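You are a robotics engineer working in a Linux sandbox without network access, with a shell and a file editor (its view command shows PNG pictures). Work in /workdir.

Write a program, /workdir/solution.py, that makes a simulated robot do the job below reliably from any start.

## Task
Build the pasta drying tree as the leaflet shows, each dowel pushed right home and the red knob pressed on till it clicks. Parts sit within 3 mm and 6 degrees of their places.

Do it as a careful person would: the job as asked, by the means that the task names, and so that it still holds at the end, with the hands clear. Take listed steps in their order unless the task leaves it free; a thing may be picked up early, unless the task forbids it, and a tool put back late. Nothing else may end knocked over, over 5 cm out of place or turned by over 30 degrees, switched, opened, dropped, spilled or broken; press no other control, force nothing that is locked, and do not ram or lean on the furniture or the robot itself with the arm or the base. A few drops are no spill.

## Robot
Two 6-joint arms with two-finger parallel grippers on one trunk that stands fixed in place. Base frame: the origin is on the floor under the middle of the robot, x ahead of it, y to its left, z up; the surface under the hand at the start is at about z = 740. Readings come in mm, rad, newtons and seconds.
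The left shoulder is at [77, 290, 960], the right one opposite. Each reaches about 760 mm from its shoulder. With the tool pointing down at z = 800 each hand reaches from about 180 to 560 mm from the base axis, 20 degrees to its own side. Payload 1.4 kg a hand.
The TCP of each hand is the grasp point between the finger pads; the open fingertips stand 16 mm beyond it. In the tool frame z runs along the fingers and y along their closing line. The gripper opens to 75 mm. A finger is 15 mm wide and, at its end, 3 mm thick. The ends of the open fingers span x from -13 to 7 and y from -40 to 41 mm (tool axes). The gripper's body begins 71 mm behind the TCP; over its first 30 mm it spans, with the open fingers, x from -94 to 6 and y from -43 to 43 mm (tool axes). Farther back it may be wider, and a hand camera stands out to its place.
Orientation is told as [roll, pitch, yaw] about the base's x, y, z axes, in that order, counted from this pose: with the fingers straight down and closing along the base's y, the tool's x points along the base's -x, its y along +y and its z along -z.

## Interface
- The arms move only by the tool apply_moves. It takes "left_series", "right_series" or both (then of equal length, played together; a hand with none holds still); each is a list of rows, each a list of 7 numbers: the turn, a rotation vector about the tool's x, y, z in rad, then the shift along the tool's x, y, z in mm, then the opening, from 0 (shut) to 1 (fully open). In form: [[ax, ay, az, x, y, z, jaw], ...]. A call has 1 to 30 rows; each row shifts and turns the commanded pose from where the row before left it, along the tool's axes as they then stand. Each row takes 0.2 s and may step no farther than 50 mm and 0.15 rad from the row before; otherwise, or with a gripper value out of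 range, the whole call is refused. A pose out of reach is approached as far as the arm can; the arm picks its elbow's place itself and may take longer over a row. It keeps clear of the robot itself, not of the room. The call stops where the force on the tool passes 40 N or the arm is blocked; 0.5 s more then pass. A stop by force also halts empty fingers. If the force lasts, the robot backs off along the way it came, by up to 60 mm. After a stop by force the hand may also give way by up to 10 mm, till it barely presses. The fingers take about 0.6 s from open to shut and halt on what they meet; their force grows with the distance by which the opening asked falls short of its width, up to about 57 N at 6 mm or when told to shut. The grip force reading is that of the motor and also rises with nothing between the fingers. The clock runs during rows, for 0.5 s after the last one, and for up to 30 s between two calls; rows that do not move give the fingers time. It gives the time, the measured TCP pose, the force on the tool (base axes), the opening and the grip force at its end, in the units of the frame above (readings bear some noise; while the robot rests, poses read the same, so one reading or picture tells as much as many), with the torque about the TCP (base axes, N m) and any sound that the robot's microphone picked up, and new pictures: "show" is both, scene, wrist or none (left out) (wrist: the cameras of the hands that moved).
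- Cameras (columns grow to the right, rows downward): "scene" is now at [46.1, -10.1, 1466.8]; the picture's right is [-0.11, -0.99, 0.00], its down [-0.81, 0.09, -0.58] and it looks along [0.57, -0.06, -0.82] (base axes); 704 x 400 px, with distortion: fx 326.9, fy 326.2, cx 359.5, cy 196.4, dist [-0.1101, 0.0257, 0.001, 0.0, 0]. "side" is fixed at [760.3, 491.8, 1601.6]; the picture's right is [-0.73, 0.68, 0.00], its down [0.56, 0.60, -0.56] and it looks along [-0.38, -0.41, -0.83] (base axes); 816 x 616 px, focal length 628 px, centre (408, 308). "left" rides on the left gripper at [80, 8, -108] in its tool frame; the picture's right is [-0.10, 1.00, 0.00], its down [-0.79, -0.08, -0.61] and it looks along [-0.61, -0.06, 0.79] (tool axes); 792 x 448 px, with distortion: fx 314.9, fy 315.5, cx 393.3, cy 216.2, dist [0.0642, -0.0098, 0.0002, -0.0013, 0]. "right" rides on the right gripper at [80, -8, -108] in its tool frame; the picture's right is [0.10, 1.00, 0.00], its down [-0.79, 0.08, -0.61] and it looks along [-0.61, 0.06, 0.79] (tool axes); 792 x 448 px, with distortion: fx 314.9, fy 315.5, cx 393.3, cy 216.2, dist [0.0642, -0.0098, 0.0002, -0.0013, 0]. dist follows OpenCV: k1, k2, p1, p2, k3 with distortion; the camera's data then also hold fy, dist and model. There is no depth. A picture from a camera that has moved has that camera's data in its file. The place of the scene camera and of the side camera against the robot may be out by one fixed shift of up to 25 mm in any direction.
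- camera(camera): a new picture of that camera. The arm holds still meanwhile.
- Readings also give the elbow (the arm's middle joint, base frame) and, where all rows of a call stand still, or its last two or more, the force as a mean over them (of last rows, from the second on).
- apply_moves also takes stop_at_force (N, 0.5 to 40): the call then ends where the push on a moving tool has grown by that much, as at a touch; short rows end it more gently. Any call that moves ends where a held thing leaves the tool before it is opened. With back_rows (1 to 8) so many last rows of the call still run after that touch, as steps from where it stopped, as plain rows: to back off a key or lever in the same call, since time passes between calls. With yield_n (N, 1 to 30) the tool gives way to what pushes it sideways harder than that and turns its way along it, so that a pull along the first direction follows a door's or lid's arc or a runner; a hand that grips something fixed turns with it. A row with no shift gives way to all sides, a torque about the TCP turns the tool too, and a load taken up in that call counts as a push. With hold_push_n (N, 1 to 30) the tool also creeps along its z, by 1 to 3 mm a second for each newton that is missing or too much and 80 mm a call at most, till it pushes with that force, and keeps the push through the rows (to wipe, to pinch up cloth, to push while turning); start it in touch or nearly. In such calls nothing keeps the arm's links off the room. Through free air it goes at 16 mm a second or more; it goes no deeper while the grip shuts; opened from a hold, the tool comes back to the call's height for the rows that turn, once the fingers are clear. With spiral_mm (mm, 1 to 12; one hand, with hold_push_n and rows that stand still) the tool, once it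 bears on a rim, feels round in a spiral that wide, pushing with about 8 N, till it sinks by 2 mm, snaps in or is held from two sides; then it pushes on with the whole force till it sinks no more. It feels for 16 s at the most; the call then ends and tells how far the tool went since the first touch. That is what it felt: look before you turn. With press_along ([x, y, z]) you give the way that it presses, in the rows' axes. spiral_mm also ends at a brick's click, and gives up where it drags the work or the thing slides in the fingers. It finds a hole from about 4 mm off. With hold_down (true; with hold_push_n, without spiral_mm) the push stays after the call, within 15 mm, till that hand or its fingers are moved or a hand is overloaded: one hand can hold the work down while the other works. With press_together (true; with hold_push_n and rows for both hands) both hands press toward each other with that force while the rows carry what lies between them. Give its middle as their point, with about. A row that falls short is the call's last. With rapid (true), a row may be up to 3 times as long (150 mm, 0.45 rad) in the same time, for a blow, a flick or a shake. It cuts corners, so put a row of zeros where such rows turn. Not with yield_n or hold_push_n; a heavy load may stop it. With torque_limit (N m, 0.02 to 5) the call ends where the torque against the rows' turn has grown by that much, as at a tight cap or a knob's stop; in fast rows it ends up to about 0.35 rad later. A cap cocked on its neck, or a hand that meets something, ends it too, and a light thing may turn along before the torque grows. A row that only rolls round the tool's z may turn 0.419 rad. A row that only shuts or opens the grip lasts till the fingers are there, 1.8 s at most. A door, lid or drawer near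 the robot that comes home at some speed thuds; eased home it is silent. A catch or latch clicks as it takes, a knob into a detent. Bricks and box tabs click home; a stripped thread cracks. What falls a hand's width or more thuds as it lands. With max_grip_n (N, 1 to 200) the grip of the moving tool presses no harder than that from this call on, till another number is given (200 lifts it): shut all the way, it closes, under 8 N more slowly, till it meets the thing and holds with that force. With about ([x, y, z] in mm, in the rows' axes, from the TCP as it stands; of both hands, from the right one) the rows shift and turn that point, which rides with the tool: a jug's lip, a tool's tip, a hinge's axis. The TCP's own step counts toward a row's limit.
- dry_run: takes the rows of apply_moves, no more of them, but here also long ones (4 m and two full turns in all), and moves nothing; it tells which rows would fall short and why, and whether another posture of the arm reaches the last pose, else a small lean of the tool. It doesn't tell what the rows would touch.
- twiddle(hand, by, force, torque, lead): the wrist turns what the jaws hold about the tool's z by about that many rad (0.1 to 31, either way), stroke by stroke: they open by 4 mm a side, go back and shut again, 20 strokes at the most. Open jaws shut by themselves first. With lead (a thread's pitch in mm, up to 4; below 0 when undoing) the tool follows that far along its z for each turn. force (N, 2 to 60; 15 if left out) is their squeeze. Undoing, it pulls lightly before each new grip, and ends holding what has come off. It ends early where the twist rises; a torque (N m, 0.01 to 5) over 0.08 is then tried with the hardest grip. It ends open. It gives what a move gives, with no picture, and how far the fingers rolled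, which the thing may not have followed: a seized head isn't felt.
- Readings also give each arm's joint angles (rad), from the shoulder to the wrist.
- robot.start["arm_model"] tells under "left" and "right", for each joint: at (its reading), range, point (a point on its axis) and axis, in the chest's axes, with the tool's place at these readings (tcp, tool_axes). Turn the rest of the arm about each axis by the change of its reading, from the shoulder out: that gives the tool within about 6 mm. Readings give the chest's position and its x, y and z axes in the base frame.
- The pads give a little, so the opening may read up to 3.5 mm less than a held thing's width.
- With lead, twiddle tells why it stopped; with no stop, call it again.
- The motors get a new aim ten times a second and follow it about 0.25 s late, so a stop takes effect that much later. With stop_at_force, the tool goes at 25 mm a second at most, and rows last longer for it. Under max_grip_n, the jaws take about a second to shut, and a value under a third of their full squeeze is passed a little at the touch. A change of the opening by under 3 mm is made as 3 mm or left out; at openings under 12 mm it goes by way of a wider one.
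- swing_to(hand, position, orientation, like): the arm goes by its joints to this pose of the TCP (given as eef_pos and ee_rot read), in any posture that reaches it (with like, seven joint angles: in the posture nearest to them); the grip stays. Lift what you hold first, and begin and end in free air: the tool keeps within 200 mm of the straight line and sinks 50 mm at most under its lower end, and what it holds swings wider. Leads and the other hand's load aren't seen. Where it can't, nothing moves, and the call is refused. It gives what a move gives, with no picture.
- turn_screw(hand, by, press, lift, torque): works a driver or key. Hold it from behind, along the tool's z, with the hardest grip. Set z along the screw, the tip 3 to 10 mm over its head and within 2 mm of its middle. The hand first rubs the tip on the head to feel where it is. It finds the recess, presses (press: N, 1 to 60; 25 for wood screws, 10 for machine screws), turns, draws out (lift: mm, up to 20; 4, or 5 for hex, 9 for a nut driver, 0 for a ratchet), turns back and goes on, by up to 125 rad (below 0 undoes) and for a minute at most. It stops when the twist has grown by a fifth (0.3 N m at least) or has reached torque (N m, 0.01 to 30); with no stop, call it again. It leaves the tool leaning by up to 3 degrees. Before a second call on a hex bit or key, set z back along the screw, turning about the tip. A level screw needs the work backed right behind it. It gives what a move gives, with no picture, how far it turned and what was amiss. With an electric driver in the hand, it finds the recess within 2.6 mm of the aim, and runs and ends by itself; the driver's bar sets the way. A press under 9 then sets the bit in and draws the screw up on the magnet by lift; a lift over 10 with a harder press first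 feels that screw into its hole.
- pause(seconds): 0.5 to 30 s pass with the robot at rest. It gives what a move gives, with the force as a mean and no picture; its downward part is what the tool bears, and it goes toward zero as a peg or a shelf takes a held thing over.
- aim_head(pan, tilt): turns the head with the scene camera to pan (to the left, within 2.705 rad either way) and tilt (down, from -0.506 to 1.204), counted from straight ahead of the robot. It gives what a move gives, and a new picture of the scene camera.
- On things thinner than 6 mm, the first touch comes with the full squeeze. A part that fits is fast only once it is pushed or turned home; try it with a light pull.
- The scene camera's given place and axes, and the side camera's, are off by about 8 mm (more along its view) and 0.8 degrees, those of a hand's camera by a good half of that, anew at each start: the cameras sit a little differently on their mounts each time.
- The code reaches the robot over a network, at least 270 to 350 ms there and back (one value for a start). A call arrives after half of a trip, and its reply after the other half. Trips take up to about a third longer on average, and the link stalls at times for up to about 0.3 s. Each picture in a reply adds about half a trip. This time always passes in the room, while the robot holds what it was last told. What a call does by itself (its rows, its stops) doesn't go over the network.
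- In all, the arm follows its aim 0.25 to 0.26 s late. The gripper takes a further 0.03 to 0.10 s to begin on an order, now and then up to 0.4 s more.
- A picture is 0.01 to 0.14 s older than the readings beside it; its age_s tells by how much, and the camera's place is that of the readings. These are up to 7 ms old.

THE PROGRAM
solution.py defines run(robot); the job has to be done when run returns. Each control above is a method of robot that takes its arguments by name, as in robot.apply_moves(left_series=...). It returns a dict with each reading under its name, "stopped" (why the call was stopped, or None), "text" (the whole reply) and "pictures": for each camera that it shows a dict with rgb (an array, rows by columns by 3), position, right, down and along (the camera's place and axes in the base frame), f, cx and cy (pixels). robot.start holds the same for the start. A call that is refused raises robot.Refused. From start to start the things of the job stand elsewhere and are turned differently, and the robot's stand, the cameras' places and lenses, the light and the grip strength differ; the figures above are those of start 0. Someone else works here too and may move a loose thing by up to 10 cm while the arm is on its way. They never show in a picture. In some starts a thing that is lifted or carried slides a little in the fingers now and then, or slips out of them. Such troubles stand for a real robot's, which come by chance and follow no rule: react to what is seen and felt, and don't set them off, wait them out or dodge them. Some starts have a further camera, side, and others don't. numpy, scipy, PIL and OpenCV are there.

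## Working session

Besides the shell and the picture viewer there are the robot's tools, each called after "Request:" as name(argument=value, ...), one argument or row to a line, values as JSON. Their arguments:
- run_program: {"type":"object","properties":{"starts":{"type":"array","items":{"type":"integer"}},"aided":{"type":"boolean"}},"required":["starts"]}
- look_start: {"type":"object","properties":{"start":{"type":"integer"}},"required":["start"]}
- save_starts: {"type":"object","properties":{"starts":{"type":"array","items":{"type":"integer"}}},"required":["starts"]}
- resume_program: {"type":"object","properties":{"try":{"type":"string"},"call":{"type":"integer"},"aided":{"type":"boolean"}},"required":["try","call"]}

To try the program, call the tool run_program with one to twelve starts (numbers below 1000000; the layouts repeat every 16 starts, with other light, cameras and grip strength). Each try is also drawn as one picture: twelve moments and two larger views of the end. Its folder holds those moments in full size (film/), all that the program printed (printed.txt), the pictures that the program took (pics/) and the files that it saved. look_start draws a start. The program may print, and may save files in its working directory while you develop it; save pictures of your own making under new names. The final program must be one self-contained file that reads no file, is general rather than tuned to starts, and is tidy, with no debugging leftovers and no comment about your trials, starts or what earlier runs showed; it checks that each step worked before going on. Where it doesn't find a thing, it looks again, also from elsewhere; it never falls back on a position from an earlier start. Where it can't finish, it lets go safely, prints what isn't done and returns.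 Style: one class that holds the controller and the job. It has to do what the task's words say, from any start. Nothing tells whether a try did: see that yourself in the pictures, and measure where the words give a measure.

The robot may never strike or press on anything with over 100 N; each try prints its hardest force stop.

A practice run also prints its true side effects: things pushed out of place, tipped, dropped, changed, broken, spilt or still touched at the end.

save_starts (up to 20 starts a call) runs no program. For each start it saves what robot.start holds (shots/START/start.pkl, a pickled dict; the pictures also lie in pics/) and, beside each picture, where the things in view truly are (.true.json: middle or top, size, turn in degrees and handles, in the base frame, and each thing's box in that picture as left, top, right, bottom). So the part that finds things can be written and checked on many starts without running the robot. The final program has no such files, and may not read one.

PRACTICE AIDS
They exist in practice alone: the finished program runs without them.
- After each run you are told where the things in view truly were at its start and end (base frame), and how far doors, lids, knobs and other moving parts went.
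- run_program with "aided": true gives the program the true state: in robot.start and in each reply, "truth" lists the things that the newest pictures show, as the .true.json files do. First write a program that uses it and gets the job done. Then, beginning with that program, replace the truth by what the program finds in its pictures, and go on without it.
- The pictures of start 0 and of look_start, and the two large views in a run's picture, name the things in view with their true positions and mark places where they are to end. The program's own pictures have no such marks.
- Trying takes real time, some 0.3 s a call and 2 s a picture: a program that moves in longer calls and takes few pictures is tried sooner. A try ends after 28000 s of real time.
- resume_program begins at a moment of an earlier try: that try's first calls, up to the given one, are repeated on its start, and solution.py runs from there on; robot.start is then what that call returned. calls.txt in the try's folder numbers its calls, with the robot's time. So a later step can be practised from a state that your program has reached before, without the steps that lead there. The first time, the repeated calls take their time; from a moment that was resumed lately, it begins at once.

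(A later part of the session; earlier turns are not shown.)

```bash
cd /workdir/dev; ls; md5sum ../solution.py solution_v8.py; grep -n "verbose" -r src; cat src/85_job*
```

```text
armdraw.py
base.py
build.sh
cal3.py
data
debug.py
dims.py
dropshow.py
droptest.py
dry.py
dry2.py
dry3.py
dry4.py
dry5.py
dry6.py
ed.py
entries.py
entries2.py
fake.py
fake2.py
fake3.py
fake_lying.py
fin.py
fingerfit.py
fingerfit2.py
first.py
fitlib.py
fk.sh
forces.py
hist.py
hook.py
ident.py
kin.py
knobfit.py
knobtest.py
last.sh
lay.py
main.py
mem.py
mem2.py
mon.sh
mon.txt
mont.py
mounts.pkl
multi.py
off.py
pair.py
replay.py
rs.sh
script.py
script_dowel.py
script_drop.py
script_drop2.py
script_drop3.py
script_drop4.py
script_mount.py
script_push.py
script_run.py
slid.py
slid1.py
slid2.py
solution_v5.py
solution_v8.py
src
src_v1
src_v2
src_v3
src_v4
src_v5
src_v6a
src_v6b
src_v6c
src_v6d
src_v7
src_v8
src_v9a
src_v9b
src_v9c
survey_test.py
t.py
t2.py
t3.py
t4.py
t5.py
t6.py
t7.py
verd.py
verd2.py
vis.py
zoom.py
d13744f92b876e759ae76fd0163f958c  ../solution.py
d13744f92b876e759ae76fd0163f958c  solution_v8.py
src/55_survey.py:112:        if hasattr(self, 'verbose'): self.verbose(options)
    # ------------------------------------------------------------------------------------------ the steps

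    def check_parts(self):
        """Makes sure from close by which part is which, before anything is moved. Each gets another look in its turn."""
        for name in POSTS + BARS:
            self.make_sure(name)
        self.unchecked.update(('cross', *POSTS))

    def choose_site(self):
        """Picks where the tree is to stand: handy for both arms, clear of the fixed things, with few parts in the way."""
        for name in ('cross', *POSTS, 'knob', 'foot'):
            if name == 'foot' or name not in self.things():
                self.make_sure(name)
        sites = np.column_stack(mesh(np.arange(360, 451, 10), np.arange(-140, 11, 10))).astype(float)
        middles = np.array([[[*site, TABLE, 0]] for site in sites])
        layout = self.layout()
        fixed = {name: pose for name, pose in layout.items() if name in ('rack', 'leaflet', *DOWELS)}
        costs = length((sites - BEST_SITE) / (30, 45)) ** 2 + np.clip(SITE_RADIUS - self.clearance(middles, fixed), 0, None) / 3
        for name, distance in KEEP_OFF.items():
            costs += 0.4 * (length(sites - layout[name][:2, 3]) < distance)
        self.site = sites[np.argmin(costs)]

    def clear_site(self, *but):
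        """Moves the loose parts that are in the tree's way or would be out of reach once it stands, and fallen dowels."""
        for name in [name for name in self.loose() if name not in BARS + but]:
            pose = self.pose(name)
            if name in DOWELS and self.racked(pose):
                continue
            near = length(carry(pose, KINDS[name].balls[:, :3])[:, :2] - self.site).min() < KEEP_OFF.get(name, SITE_RADIUS)
            if near or name in self.dropped.intersection(DOWELS) or not self.is_handy(name, pose):
                self.put_aside(name)

    def lay_foot(self):
        """Clears the site and lays the foot bar on it."""
        self.choose_site()
        self.clear_site()
        turns = np.arange(0, 360, 10) * DEGREE
        goals = shift(*self.site, TABLE) @ spin(Z, turns)
        if self.clearance(place_balls(goals, FOOT.balls), self.layout('foot')).max() < 20:
            self.put_aside('cross')
        room = self.clearance(place_balls(goals, FOOT.balls), self.layout('foot'))
        costs = np.where(room > 15, np.clip(50 - room, 0, None) / 25 + 0.5 * np.cos(turns - PUSH_HEADING) ** 2, np.inf)
        plan = self.fetch('foot', goals, costs=costs[:, None])
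        self.set_down(plan.hand, goals[plan.goal])

    def add_part(self, name):
        if HOLDER in self.taken:
            self.release_tree()
        self.glance()
        self.make_sure('foot')
        if name == 'cross' and name in self.loose() and length(self.pose('foot')[:2, 3] - self.site) > 25:
            self.lay_foot()
        self.clear_site(name)
        costs = 0.0
        if name == 'drilled':
            holes = self.pose('plain') @ JOINS[name].seats @ MOUTHS[0]
            costs = 0.3 * np.abs(wrapped(heading(holes[:, :3, 2]) - PUSH_HEADING))[:, None]
        self.mount(name, JOINS[name], costs)

    def steps(self):
        steps = [('finding the parts', self.get_ready), ('telling the parts apart', self.check_parts), ('the foot bar', self.lay_foot)]
        steps += [(f'the {KINDS[name].label}', partial(self.add_part, name)) for name in ('cross', *POSTS)]
        steps += [(f'dowel {hole + 1}', partial(self.add_dowel, hole)) for hole in range(8)]
        return steps + [('the knob', partial(self.add_part, 'knob'))]

    def give_back(self, hand):
        """Lets go of a thing where that is safe: on the table, in its joint, or back where it was taken from."""
        name, join = self.taken[hand].name, self.taken[hand].join
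        miss = self.miss(name, join.base, self.seats[name]) if join else np.full(6, np.inf)
        entered = join.depth - miss[2] if length(miss[:2]) < 6 else -np.inf
        if not self.holds(hand):
            self.dropped.add(name)
        if self.parents[name] != f'{hand} hand':
            self.let_go(hand)
        elif self.riders(name) != [name]:
            self.release_tree()
        elif join and (entered > 11 or not self.holds(hand)):
            self.lodge(name, join, join.depth - (entered if self.holds(hand) else 7))
            self.let_go(hand)
            self.lost.update(self.follow([name], *HANDS))
        elif not self.holds(hand):
            self.hang(name, None)
            self.lost.add(name)
            self.let_go(hand)
        else:
            if entered > -30:
                self.taken[hand].join = None
                self.advance(hand, (entered + 35) * (self.pose(join.base) @ self.seats[name])[:3, 2])
            self.park(OTHER[hand])
            self.set_down(hand, self.taken[hand].origin)

    def recover(self):
        """Frees both hands after a failed step, and looks anew where everything is."""
        self.relax()
        for hand in (PUSHER, HOLDER):
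            if hand in self.taken:
                self.give_back(hand)
            self.withdraw(hand)
        self.unchecked.update(self.loose())
        self.survey()
        for name in self.dropped.intersection(self.loose()):
            self.inspect(name)

    def attempt(self, label, step):
        for tried in range(TRIES):
            try:
                if tried:
                    self.recover()
                step()
                return True
            except Exception as trouble:
                print(f'Trouble with {label}: {trouble}')
        return False

    def finish(self):
        """Leaves the hands empty and clear of the work."""
        if self.taken:
            self.recover()
        for hand in HANDS:
            self.park(hand)

    def run(self):
        steps = self.steps()
        for number, (label, step) in enumerate(steps):
            if not self.attempt(label, step):
                print('Not done: ' + ', '.join(label for label, _ in steps[number:]) + '.')
                break
        self.attempt('clearing the hands', self.finish)
```

```bash
cd /workdir/dev; cat build.sh rs.sh ed.py; wc -l src/*; diff -r src src_v9c && echo same
```

```text
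#!/bin/bash
# build.sh [debug]
cd /workdir/dev
cat src/[1-8]*.py > main.py
if [ "$1" = debug ]; then (cat main.py; grep -v '^exec(open' debug.py; cat script.py) > ../solution.py; else cat main.py src/9*.py > ../solution.py; fi
#!/bin/bash
# rs.sh RUN CALL LABEL : build for resuming; without arguments a whole run
cd /workdir/dev; cp ${S:-script_run}.py script.py
[ -n "$1" ] && sed -i "s|^RESUME = None|RESUME = ('$1/state_$(printf %04d $2).pkl', '$3')|" script.py
./build.sh debug
import glob
def _p(path):
    return (glob.glob(f'/workdir/dev/src/{path}*.py') or ['/workdir/dev/'+path])[0]
def sub(path, old, new, count=1):
    path=_p(path)
    s=open(path).read(); assert old in s,(path,old[:70]); open(path,'w').write(s.replace(old,new,count))
def between(path, a, b, new):
    path=_p(path)
    s=open(path).read(); i=s.index(a); j=s.index(b,i) if b else len(s); open(path,'w').write(s[:i]+new+s[j:])
   110 src/10_geometry.py
   100 src/20_robot.py
   259 src/30_shapes.py
   163 src/40_pictures.py
   334 src/50_filter.py
   249 src/55_survey.py
   229 src/60_motion.py
   147 src/70_steps.py
   244 src/75_carry.py
   205 src/80_join.py
   129 src/85_job.py
     3 src/90_run.py
  2172 total
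same
```

```bash
cd /workdir/dev; cat src/10* src/20* src/30*
```

```text
"""Builds the pasta drying tree with two soft arms.

One Kalman filter holds the places of the parts together with the errors of the arms and cameras, and is
fed with the edges that the cameras see. Lengths are in mm, angles in rad, poses are 4 x 4 matrices.
"""

import re
from copy import copy
from functools import partial
from itertools import product
from types import SimpleNamespace as Box

import cv2
import numpy as np
from scipy.spatial import ConvexHull
from scipy.spatial.transform import Rotation

# ---------------------------------------------------------------------------------------------- poses

X, Y, Z = np.eye(3)
DEGREE = np.pi / 180


def length(vectors):
    return np.linalg.norm(vectors, axis=-1)


def unit(vectors):
    return vectors / np.maximum(length(vectors), 1e-12)[..., None]


def frame(at=(0, 0, 0), axes=np.eye(3)):
    """A pose, or a stack of poses, from its origin and its axes (as columns)."""
    pose = np.zeros(np.broadcast_shapes(np.shape(at)[:-1], np.shape(axes)[:-2]) + (4, 4))
    pose[..., :3, :3], pose[..., :3, 3], pose[..., 3, 3] = axes, at, 1
    return pose


def shift(x=0.0, y=0.0, z=0.0):
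    return frame(np.stack(np.broadcast_arrays(x, y, z), -1))


def spin(axis, angle):
    vectors = np.multiply.outer(angle, axis)
    return frame(axes=Rotation.from_rotvec(vectors.reshape(-1, 3)).as_matrix().reshape(vectors.shape + (3,)))


def twist(six):
    return frame(six[:3], cv2.Rodrigues(np.array(six[3:], float))[0])


def twist_of(pose):
    return np.r_[pose[:3, 3], Rotation.from_matrix(pose[:3, :3]).as_rotvec()]


def inverse(pose):
    back = np.swapaxes(pose[..., :3, :3], -1, -2)
    return frame(-(back @ pose[..., :3, 3:])[..., 0], back)


def carry(pose, points):
    moved = np.atleast_2d(points) @ np.swapaxes(pose[..., :3, :3], -1, -2) + pose[..., None, :3, 3]
    return moved[..., 0, :] if np.ndim(points) == 1 else moved


def adjoint(pose):
    """Turns a small motion along a pose's own axes into one along its parent's."""
    axes = pose[:3, :3]
    return np.block([[axes, np.cross(pose[:3, 3], axes.T).T], [np.zeros((3, 3)), axes]])


def glide(start, end, shares):
    """Poses on the straight way between two poses."""
    step = twist_of(inverse(start) @ end)
    return np.array([start @ twist(step * share) for share in shares])


def stands(pose):
    return pose[2, 2] > 0.7


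def heading(vector):
    return np.arctan2(vector[..., 1], vector[..., 0])


def wrapped(angle, period=2 * np.pi):
    return (angle + period / 2) % period - period / 2


def mesh(*ranges):
    """All combinations of the given values, one flat array for each."""
    return [values.ravel() for values in np.meshgrid(*ranges, indexing='ij')]


def spread(shifts, degrees):
    """The covariance of a pose from its standard deviations."""
    return np.diag(np.r_[np.broadcast_to(shifts, 3), np.broadcast_to(degrees, 3) * DEGREE] ** 2)


def level_spread(pose, shifts, degrees):
    """The covariance of a pose from its standard deviations along and about the base's axes."""
    turn = adjoint(frame(axes=pose[:3, :3].T))
    return turn @ spread(shifts, degrees) @ turn.T


def hand_down(pitch=0.0, yaw=0.0):
    """The hand's attitude with the fingers down, then tipped forward by pitch and turned by yaw."""
    return spin(Z, yaw) @ spin(Y, np.pi - np.asarray(pitch))


# ---------------------------------------------------------------------------------------------- the robot

HANDS = ('left', 'right')
OTHER = {'left': 'right', 'right': 'left'}
SHOULDER = {'left': np.array([60.0, 300.0, 960.0]), 'right': np.array([60.0, -300.0, 960.0])}
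HIP, UPPER_ARM, FOREARM, CRANK, WRIST = 20.0, 264.0, 252.3, 0.2402, 74.0
WRIST_TO_TCP = np.array([44.0, 0.0, 166.3])
JOINT_LOW = np.array([-2.3, -1.45, 0.5, -1.5, -1.3, -2.0])
JOINT_HIGH = np.array([2.3, 2.0, 2.9, 1.5, 1.3, 2.0])
JOINT_STIFFNESS = np.array([80.0, 80.0, 80.0, 10.0, 10.0, 10.0]) * 1000   # N mm per rad
JOINT_FRICTION = np.array([2.5, 3.5, 3.5, 3.0, 3.0, 3.0]) / 1000          # rad by which a joint trails its aim
JOINT_LEVER = np.array([450.0, 450.0, 350.0, 250.0, 200.0, 150.0])        # mm of travel per rad, roughly
FULL_GAP = 75.0
ARM_GUARD = 26.0                                                          # the robot keeps its arms this far apart
PARK = {'left': shift(200, 480, 1000) @ hand_down(0.2, 0.9), 'right': shift(200, -480, 1000) @ hand_down(0.2, -0.9)}
ROBOT_PLATE = (shift(-38, 0, 845), np.array([200.0, 430.0, 35.0]))
ARM_FOOT = np.array([62.0, 62.0, 60.0])
ROBOT_MAST = (shift(-20, 0, 1200), np.array([70.0, 70.0, 340.0]))

# The left finger in the tool frame, with y counted from the pad: cross sections, and the edges that its camera sees.
FINGER_SECTIONS = ([(6.3, -0.9, 17), (6.3, 2.3, 17), (-3, -0.6, 17), (-3, 2.3, 17)],
                   [(6.3, 0.9, -13), (6.3, 7.5, -13), (-30, 0.8, -13), (-30, 7.5, -13)],
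                   [(6.4, 3.7, -62), (6.4, 24, -52), (6.4, 24, -62), (-75, 3.7, -62), (-75, 24, -62)])
FINGER_EDGES = (((6.3, -0.69, 13.8), (6.38, 2.81, -45.3)), ((-6.2, -0.37, 12.6), (-36.8, 1.23, -20.9)),
                ((6.1, 2.86, 13.1), (6.19, 7.0, -10.1)), ((6.22, 8.32, -14.9), (6.53, 22.8, -50.0)))
# Balls (x, y, z, radius) that fill one finger, and the rest of the hand with its camera.
FINGER_BALLS = np.array([(2, 1, 12.5, 4.5), (-1, 2, 3, 8), (-3, 4, -12, 10), (-20, 4, -13, 9), (-7, 8, -33, 14),
                         (-35, 8, -35, 14), (-10, 12, -52, 16), (-40, 12, -54, 16)], float)
HAND_BALLS = np.array([(x, y, -86, 27) for x in (-70, -44, -18) for y in (-32, 0, 32)]
                      + [(-44, 0, -128, 38), (-44, 0, -166, 42), (82, 0, -115, 25), (35, 0, -118, 22)], float)
# Balls that fill the upper arm, the forearm and the wrist with its motor, each in the frame of its link.
LINK_BALLS = (np.array([(0, 0, 106, 45), (0, 0, 185, 45)], float),
              np.array([(0, 0, 0, 55), (0, 0, 63, 48), (0, 0, 126, 42), (0, 0, 189, 40)], float),
              np.array([(0, 0, 0, 45), (-62, 0, 48, 36), (-62, 0, 74, 38)], float))


def arm_at(hand, joints):
    """The tool's pose, and a point on and the direction of each joint's axis, for one or many postures."""
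    swing, shoulder, elbow, nod, wag, roll = np.moveaxis(joints, -1, 0)
    links = [frame(SHOULDER[hand]) @ spin(Z, swing)]
    links.append(links[-1] @ shift(x=HIP) @ spin(Y, shoulder))
    links.append(links[-1] @ shift(z=UPPER_ARM) @ spin(Y, elbow - CRANK))
    links.append(links[-1] @ shift(z=FOREARM) @ spin(Y, nod + CRANK))
    links.append(links[-1] @ shift(z=WRIST) @ spin(X, wag))
    links.append(links[-1] @ spin(Z, roll))
    return Box(tool=links[-1] @ frame(WRIST_TO_TCP), links=links, points=np.stack([link[..., :3, 3] for link in links], -2),
               axes=np.stack([link[..., :3, k] for link, k in zip(links, (2, 1, 1, 1, 0, 2))], -2))


def joints_at(hand, tool):
    """The elbow-up posture for one or many tool poses; a pose beyond reach gives a stretched elbow."""
    wrist = carry(tool, -WRIST_TO_TCP) - SHOULDER[hand]
    swing = heading(wrist)
    axes = spin(Z, -swing) @ tool
    pitch = np.arctan2(axes[..., 0, 2], axes[..., 2, 2]) % (2 * np.pi)
    out = length(wrist[..., :2]) - HIP - WRIST * np.sin(pitch)
    up = wrist[..., 2] - WRIST * np.cos(pitch)
    bend = np.arccos(np.clip((out ** 2 + up ** 2 - UPPER_ARM ** 2 - FOREARM ** 2) / (2 * UPPER_ARM * FOREARM), -1, 1))
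    shoulder = np.arctan2(out, up) - np.arctan2(FOREARM * np.sin(bend), UPPER_ARM + FOREARM * np.cos(bend))
    return np.stack([swing, shoulder, bend + CRANK, pitch - shoulder - bend - CRANK,
                     -np.arcsin(np.clip(axes[..., 1, 2], -1, 1)), np.arctan2(axes[..., 1, 0], axes[..., 1, 1])], -1)


def leeway(joints):
    """The least distance of any joint from its limit; below 0 the posture is out of reach."""
    return np.minimum(joints - JOINT_LOW, JOINT_HIGH - joints).min(-1)


def strain(joints):
    """A cost that prefers postures with a straight wrist and room to spare."""
    return 0.6 * joints[..., 4] ** 2 + 0.25 * joints[..., 5] ** 2 + 12 * np.clip(0.2 - leeway(joints), 0, None)


def place_balls(pose, balls):
    centres = carry(pose, balls[:, :3])
    return np.concatenate([centres, np.broadcast_to(balls[:, 3:], centres.shape[:-1] + (1,))], -1)


def finger_balls(gap):
    return np.vstack([(FINGER_BALLS + (0, gap / 2, 0, 0)) * (1, side, 1, 1) for side in (-1, 1)])


def hand_balls(tool, gap):
    return place_balls(tool, np.vstack([finger_balls(gap), HAND_BALLS]))


def link_balls(arm):
    return np.concatenate([place_balls(link, balls) for link, balls in zip(arm.links[1:], LINK_BALLS)], -2)


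def gap_to_box(balls, pose, half):
    beyond = np.abs((balls[..., :3] - pose[:3, 3]) @ pose[:3, :3]) - half
    return (length(np.maximum(beyond, 0)) + np.minimum(beyond.max(-1), 0) - balls[..., 3]).min(-1)


def gap_to_balls(balls, others):
    square = (balls[..., :3] ** 2).sum(-1)[..., None] + (others[:, :3] ** 2).sum(-1) - 2 * balls[..., :3] @ others[:, :3].T
    return (np.sqrt(np.maximum(square, 0)) - balls[..., 3:] - others[:, 3]).min((-1, -2))


# ---------------------------------------------------------------------------------------------- the parts

def slab(x0, x1, y0, y1, z0, z1):
    return np.column_stack(mesh((x0, x1), (y0, y1), (z0, z1))).astype(float)


def tenon(z0, z1):
    return np.vstack([slab(-12, 12, -8, 8, z0, z1 - 2), slab(-10, 10, -6, 6, z1, z1)])


def lathe(profile, sides):
    angles = (np.arange(sides) + 0.5) * 2 * np.pi / sides
    return np.vstack([np.c_[r * np.cos(angles), r * np.sin(angles), np.full(sides, z)] for r, z in profile])


def octagon(height):
    radius = 20 / np.cos(np.pi / 8)
    return lathe([(radius, 0), (radius, height)], 8)


def planes_of(corners):
    return np.unique(np.round(ConvexHull(corners).equations, 5), axis=0)


def within(solids, points, margin=0.0):
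    inside = [(points @ planes[:, :3].T + planes[:, 3]).max(1) < margin for planes in solids]
    return np.any([np.zeros(len(points), bool)] + inside, 0)


def edge_rows(corners, step):
    """Samples along the edges of a convex piece: point, tangent, and the normals of the two faces."""
    corners = np.unique(np.round(corners, 6), axis=0)
    hull, rows = ConvexHull(corners), []
    for face, neighbours in enumerate(hull.neighbors):
        for corner, other in enumerate(neighbours):
            first, second = hull.equations[[face, other], :3]
            if other > face and first @ second < 0.9999:
                a, b = corners[np.delete(hull.simplices[face], corner)]
                count = max(1, round(length(b - a) / step))
                rows += [(a + (b - a) * (k + 0.5) / count, unit(b - a), first, second) for k in range(count)]
    return np.array(rows)


def mark_rows(points, tangents, normal):
    """Samples of a line that is drawn on a face."""
    return np.stack(np.broadcast_arrays(points, unit(tangents), normal, normal), 1)


def shape(pieces, step=3.0, marks=()):
    """A body of convex pieces: its solids, and samples of all edges but the seams between the pieces."""
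    solids, kept = [planes_of(piece) for piece in pieces], list(marks)
    for k, piece in enumerate(pieces):
        rows, others = edge_rows(piece, step), solids[:k] + solids[k + 1:]
        keep = ~within(others, rows[:, 0] + 0.02 * (rows[:, 2] + rows[:, 3]))
        for near, far in ((2, 3), (3, 2)):
            normal = rows[:, near].copy()
            onward = rows[:, 0] + 0.05 * unit(rows[:, far] - normal * np.sum(normal * rows[:, far], 1, keepdims=True))
            below, above = within(others, onward - 0.02 * normal), within(others, onward + 0.02 * normal)
            keep &= above | ~below
            rows[below & above, far] = normal[below & above]
        kept.append(rows[keep])
    points, tangents, first, second = np.swapaxes(np.concatenate(kept), 0, 1)
    bend = np.sum(first * second, 1)
    return Box(solids=solids, points=points, tangents=tangents, first=first, second=second,
               smooth=(bend > 0.8) & (bend < 0.9999), sunk=1.7 * within(solids, points + 0.1 * unit(first + second)))


def kind(label, pieces, bulk, step=3.0, marks=(), pits=(), twins=frame()[None], tracked=True, lean=0.0):
    """A kind of thing.

    bulk: boxes round it, the main one first. pits: the mouths of its dark holes. twins: turns that leave it as it is.
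    """
    boxes = [(frame((corners.max(0) + corners.min(0)) / 2), np.ptp(corners, axis=0) / 2) for corners in bulk]
    balls = []
    for pose, half in boxes:
        radius = half.min()
        places = mesh(*[np.linspace(radius - h, h - radius, int(np.ceil(min(h / radius, 12)))) for h in half])
        balls += [(*centre, radius) for centre in np.column_stack(places) + pose[:3, 3]]
    boxes = [(spin(Y, lean) @ pose, half) for pose, half in boxes]
    pieces = [carry(spin(Y, lean), piece) for piece in pieces]
    return Box(label=label, fine=shape(pieces, step, marks), rough=shape(bulk[:1], max(step, boxes[0][1].max() / 7)),
               boxes=boxes, balls=np.array(balls), middle=boxes[0][0][:3, 3], pits=pits, twins=twins, tracked=tracked,
               pitch=np.clip(np.median(boxes[0][1]) / 3, 4, 12))


def end_for_end(thing):
    return frame(thing.middle) @ spin(X, np.pi) @ frame(-thing.middle)


def rim_of(mouth):
    """The dark rim of a countersunk hole."""
    angles = np.arange(16) * np.pi / 8
    ring = np.c_[np.cos(angles), np.sin(angles), 0 * angles] @ mouth[:3, :3].T
    return mark_rows(carry(mouth, -Z) + 5.3 * ring, np.cross(mouth[:3, 2], ring), mouth[:3, 2])


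def gripper_solids(gap):
    pieces = [slab(62, 102, -20, 20, -140, -90), slab(-80, -8, -36, 36, -210, -120), slab(-94, 6.4, -50, 50, -120, -61)]
    for side in (-1, 1):
        pieces += [(np.array(a + b) + (0, gap / 2, 0)) * (1, side, 1) for a, b in zip(FINGER_SECTIONS, FINGER_SECTIONS[1:])]
    return [planes_of(piece) for piece in pieces]


def finger_marks(gap):
    rows = []
    for side in (-1, 1):
        for ends in FINGER_EDGES:
            a, b = (np.array(ends) + (0, gap / 2, 0)) * (1, side, 1)
            rows.append(mark_rows(np.linspace(a, b, 16), b - a, X))
    return shape([], marks=rows)


# Each part has its origin at the middle of the end that goes on first, and is pushed home against its z.
TABLE = 740.0
BAR_HEIGHT, PLAIN_HEIGHT, DRILLED_HEIGHT, KNOB_CENTRE = 30.0, 95.0, 165.0, 21.5
DOWEL_LENGTH, HOLE_DEPTH, RACK_HEIGHT = 190.0, 30.0, 21.0
NOTCHES = 5.0   # how far a dowel that lies askew may sink into the rails of its rest
FLIP = spin(Z, np.pi)
SPINS = spin(Z, np.arange(0, 360, 15) * DEGREE)
LAID = spin(Y, np.pi / 2) @ spin(Z, np.pi)   # takes z to x, and x up
MOUTHS = np.array([spin(Z, (k - 2) * np.pi / 4) @ shift(20, 0, 45 + 15 * k) @ LAID for k in range(8)])
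MORTISE = spin(X, np.pi)
DOWEL_SEATS = MOUTHS @ shift(z=-HOLE_DEPTH)
KNOB_PROFILE = [(15.5 * np.cos(a), KNOB_CENTRE + 15.5 * np.sin(a)) for a in np.arange(-45, 90, 15) * DEGREE]

FOOT = kind('foot bar', [slab(-140, -25.3, -25, 25, 0, 30), slab(25.3, 140, -25, 25, 0, 30),
                         slab(-25.3, 25.3, -25, 25, 0, 15), tenon(15, 56)],
            [slab(-140, 140, -25, 25, 0, 30), slab(-12, 12, -8, 8, 30, 56)])
CROSS = kind('cross bar', [carry(turn, piece) for turn in (frame(), FLIP) for piece in (
                 slab(-25, 25, 25.4, 140, 0, 30),
                 np.vstack([slab(-25, 25, 8.25, 25.4, 15, 29), slab(-25, 25, 9.25, 25.4, 30, 30)]),
                 np.vstack([slab(12.3, 25, -9.25, 9.25, 15, 29), slab(13.3, 25, -9.25, 9.25, 30, 30)]))],
             [slab(-25, 25, -140, 140, 0, 30)], pits=[shift(z=30)])
PLAIN = kind('plain post', [octagon(PLAIN_HEIGHT), tenon(PLAIN_HEIGHT, 121)],
             [slab(-19, 19, -19, 19, 0, 102), slab(-12, 12, -8, 8, 102, 121)], 2.0, pits=[MORTISE])
DRILLED = kind('drilled post', [octagon(DRILLED_HEIGHT), lathe([(5, DRILLED_HEIGHT), (5, 176), (4, 177)], 24)],
               [slab(-19, 19, -19, 19, 0, DRILLED_HEIGHT), slab(-5, 5, -5, 5, DRILLED_HEIGHT, 177)], 2.0,
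               [rim_of(mouth) for mouth in MOUTHS], [MORTISE, *MOUTHS])
DOWEL = kind('dowel', [lathe([(3.5, 0), (5, 1.5), (5, DOWEL_LENGTH - 1.5), (3.5, DOWEL_LENGTH)], 24)],
             [slab(-4.5, 4.5, -4.5, 4.5, 0, DOWEL_LENGTH)],
             twins=np.vstack([SPINS, shift(z=DOWEL_LENGTH) @ spin(X, np.pi) @ SPINS]))
KNOB = kind('knob', [lathe(KNOB_PROFILE, 32), lathe([(12.5, 0), (12.5, 11)], 32)], [slab(-13, 13, -13, 13, 4, 35)], twins=SPINS)
RACK = kind('dowel rest', [slab(-72, 72, -154, 154, 0, 6)], [slab(-72, 72, -154, 154, 0, 7), slab(-75, -57, -154, 154, 7, 25),
                                                           slab(57, 75, -154, 154, 7, 25)], 20.0, tracked=False)
LEAFLET = kind('leaflet', [slab(0, 4, -220, 220, 0, 310)], [slab(0, 40, -230, 230, 0, 315)], 20.0,
               tracked=False, lean=28 * DEGREE)
LINK_SOLIDS = [[planes_of(box)] for box in 2 * [slab(-50, 50, -50, 50, -40, 300)] + [slab(-92, 40, -38, 38, -40, 108)]]
PLATE_SOLIDS = [planes_of(slab(-1, 1, -1, 1, -1, 1) * ROBOT_PLATE[1])]
BARS, POSTS = ('foot', 'cross'), ('plain', 'drilled')
LOOKALIKES = {'foot': 'cross', 'cross': 'foot', 'plain': 'drilled', 'drilled': 'plain'}
DOWELS = [f'dowel {k + 1}' for k in range(8)]
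KINDS = {'foot': FOOT, 'cross': CROSS, 'drilled': DRILLED, 'plain': PLAIN, 'knob': KNOB,
         **dict.fromkeys(DOWELS, DOWEL), 'rack': RACK, 'leaflet': LEAFLET}


def stance(pose, turns, *alike, propped=False):
    """A way to rest: the turns (degrees) at which it is looked for, and the flips that leave the silhouette alike."""
    return Box(pose=pose, turns=np.arange(*turns) * DEGREE, alike=np.array([frame(), *alike]), propped=propped)


def on_edge(roll):
    """The cross bar, rolled about its length."""
    return shift(z=25 * np.sin(roll)) @ spin(Y, roll)


TOPPLED = shift(z=20) @ LAID
ROLLED = shift(z=12.4) @ spin(Y, -8.4 * DEGREE) @ LAID   # the knob on its side
FLAT, STANDING = stance(frame(), (0, 180, 4)), stance(frame(), (0, 90, 30))
ON_RACK = stance(shift(z=RACK_HEIGHT) @ LAID, (0, 180, 3))
# The ways in which each part is looked for, the usual one first.
STANCES = {'foot': [FLAT], 'knob': [STANDING],
           'cross': [FLAT, *(stance(on_edge(roll * DEGREE), (0, 360, 4), propped=True) for roll in (30, 60)),
                     stance(on_edge(np.pi / 2), (0, 180, 4), end_for_end(CROSS))],
           **{name: [STANDING, stance(TOPPLED, (0, 180, 4), end_for_end(KINDS[name]))] for name in POSTS}}
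STAND_OFF, LIFT = 55.0, 40.0


def gaps_to_things(balls, layout):
    """How far sets of balls keep from each box round the things of a layout."""
    return [gap_to_box(balls, pose @ centre, half) for name, pose in layout.items() for centre, half in KINDS[name].boxes]


def grips(points, pitches, yaws, widths, costs, base=frame(), weak=False, slack=24):
    """Poses of the hand on a part: the pads at each point, the hand tipped and turned by so many degrees."""
    poses = base @ frame(points) @ hand_down(pitches * DEGREE, yaws * DEGREE) @ shift(z=-5)
    return Box(poses=poses, widths=widths + 0 * costs, weak=weak + 0 * costs, costs=costs + 3.0 * weak,
               opening=min(FULL_GAP, np.max(widths) + slack))


def foot_grips():
    pitches, yaws = mesh(np.arange(-26, 56, 8), np.arange(0, 360, 90))
    return grips((0, 0, 46), pitches, yaws, np.where(yaws % 180, 24, 16), (pitches / 45) ** 2 + 0.2 * (yaws % 180 > 0))


def cross_grips():
    places, pitches, yaws = mesh((-115, -85, -60, -46, 46, 60, 85, 115), np.arange(-30, 51, 10), (90, 270))
    return grips(np.c_[0 * places, places, 0 * places + 18], pitches, yaws, 50, (places / 55) ** 2 + (pitches / 45) ** 2)


def edgewise_grips():
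    """On the cross bar's top and bottom, from one side."""
    sides, places, pitches, yaws = mesh((-1, 1), (-60, -40, 40, 60), np.arange(-30, 51, 10), (90, 270))
    turned = shift(z=15) @ spin(Y, sides * np.pi / 2)
    return grips(np.c_[0 * places, places, 0 * places + 14], pitches, yaws, 30, (places / 55) ** 2 + (pitches / 45) ** 2, turned)


def post_grips(height, depths=(16, 32, 48, 72), slack=24):
    """From above near the top; from the side, as for a post that lies, near the middle."""
    depths, pitches, yaws = mesh(depths, (-128, -108, -88, -72, *range(-32, 66, 8), 88), np.arange(0, 360, 45))
    costs = np.minimum(((pitches - 15) / 40) ** 2, 4) + np.abs(depths - np.where(np.abs(pitches) > 44, height / 2, 32)) / 60
    return grips(np.outer(height - depths, Z), pitches, yaws, 40, costs, slack=slack)


def knob_grips(lowest, highest):
    """Round the ball; with the fingers less far over it where the table is in their way."""
    pitches, backs = mesh(np.arange(lowest, highest + 1, 5), (0, 4))
    points = KNOB_CENTRE * Z - backs[:, None] * hand_down(pitches * DEGREE)[:, :3, 2]
    return grips(points, pitches, 0, 31, ((pitches - 20) / 40) ** 2 + 0.5 * backs)


def dowel_grips():
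    places, heights, pitches = mesh((115, 125, 135, 175), (2, 9), np.arange(10, 51, 5))
    costs = ((pitches - 50) / 40) ** 2 + ((places - 135) / 40) ** 2 + 1.0 * (heights > 2)
    return grips(np.c_[places, 0 * places, heights], pitches, 180, 10, costs, inverse(LAID), (heights > 2) | (pitches < 20))


def loose_dowel_grips():
    """Anywhere along a dowel, best at its middle."""
    places, heights, pitches = mesh((20, 55, 95, 135, 170), (2, 6, 9), np.arange(-30, 46, 15))
    costs = ((pitches - 10) / 40) ** 2 + ((places - 95) / 60) ** 2 + heights / 5
    return grips(np.c_[places, 0 * places, heights], pitches, 180, 10, costs, inverse(LAID), slack=16)


def steadying_grips(holes):
    """Grips on the drilled post level with one of these holes, from behind it and to one side."""
    holes, rises, pitches = mesh(holes, (0, 8), np.arange(36, 69, 8))
    costs = ((pitches - 68) / 30) ** 2 + 0.3 * (rises == 0)
    return grips(np.outer(MOUTHS[holes, 2, 3] + rises, Z), pitches, heading(MOUTHS[holes, :3, 2]) / DEGREE - 45, 40, costs)


GRIPS = {'foot': foot_grips(), 'cross': cross_grips(), 'plain': post_grips(PLAIN_HEIGHT), 'drilled': post_grips(DRILLED_HEIGHT),
         'knob': knob_grips(-40, 60), **dict.fromkeys(DOWELS, dowel_grips())}
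# The grips that serve to move a part aside, also one that has fallen: the sets are tried in turn.
MOVING_GRIPS = {'foot': [GRIPS['foot']], 'cross': [GRIPS['cross'], edgewise_grips()],
                'plain': [GRIPS['plain'], post_grips(PLAIN_HEIGHT, (8, 32, 58, 85), 14)],
                'drilled': [GRIPS['drilled'], post_grips(DRILLED_HEIGHT, (8, 40, 72, 100, 125, 150), 14)],
                'knob': [GRIPS['knob'], knob_grips(-100, 100)], **dict.fromkeys(DOWELS, [loose_dowel_grips()])}

# How the parts join: on what, in which of these seats, how deep, how close and how much too high to aim,
# the least force of the last push, and how much they wobble afterwards.
HALF_TURNS = np.array([frame(), FLIP])
JOINS = {'cross': Box(base='foot', seats=HALF_TURNS, depth=41.0, play=1.2, high=0.0, firm=8.0, wobble=0.3),
         'plain': Box(base='foot', seats=shift(z=BAR_HEIGHT) @ HALF_TURNS, depth=26.0, play=1.1, high=0.0, firm=8.0, wobble=1.0),
         'drilled': Box(base='plain', seats=shift(z=PLAIN_HEIGHT) @ HALF_TURNS, depth=26.0, play=1.1, high=0.0, firm=8.0, wobble=1.0),
         'knob': Box(base='drilled', seats=shift(z=DRILLED_HEIGHT) @ SPINS, depth=12.0, play=0.8, high=0.0, firm=8.0, wobble=0.3)}
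DOWEL_JOINS = [Box(base='drilled', seats=seat @ SPINS, depth=HOLE_DEPTH, play=0.9, high=0.6, firm=19.0, wobble=0.4)
               for seat in DOWEL_SEATS]
```

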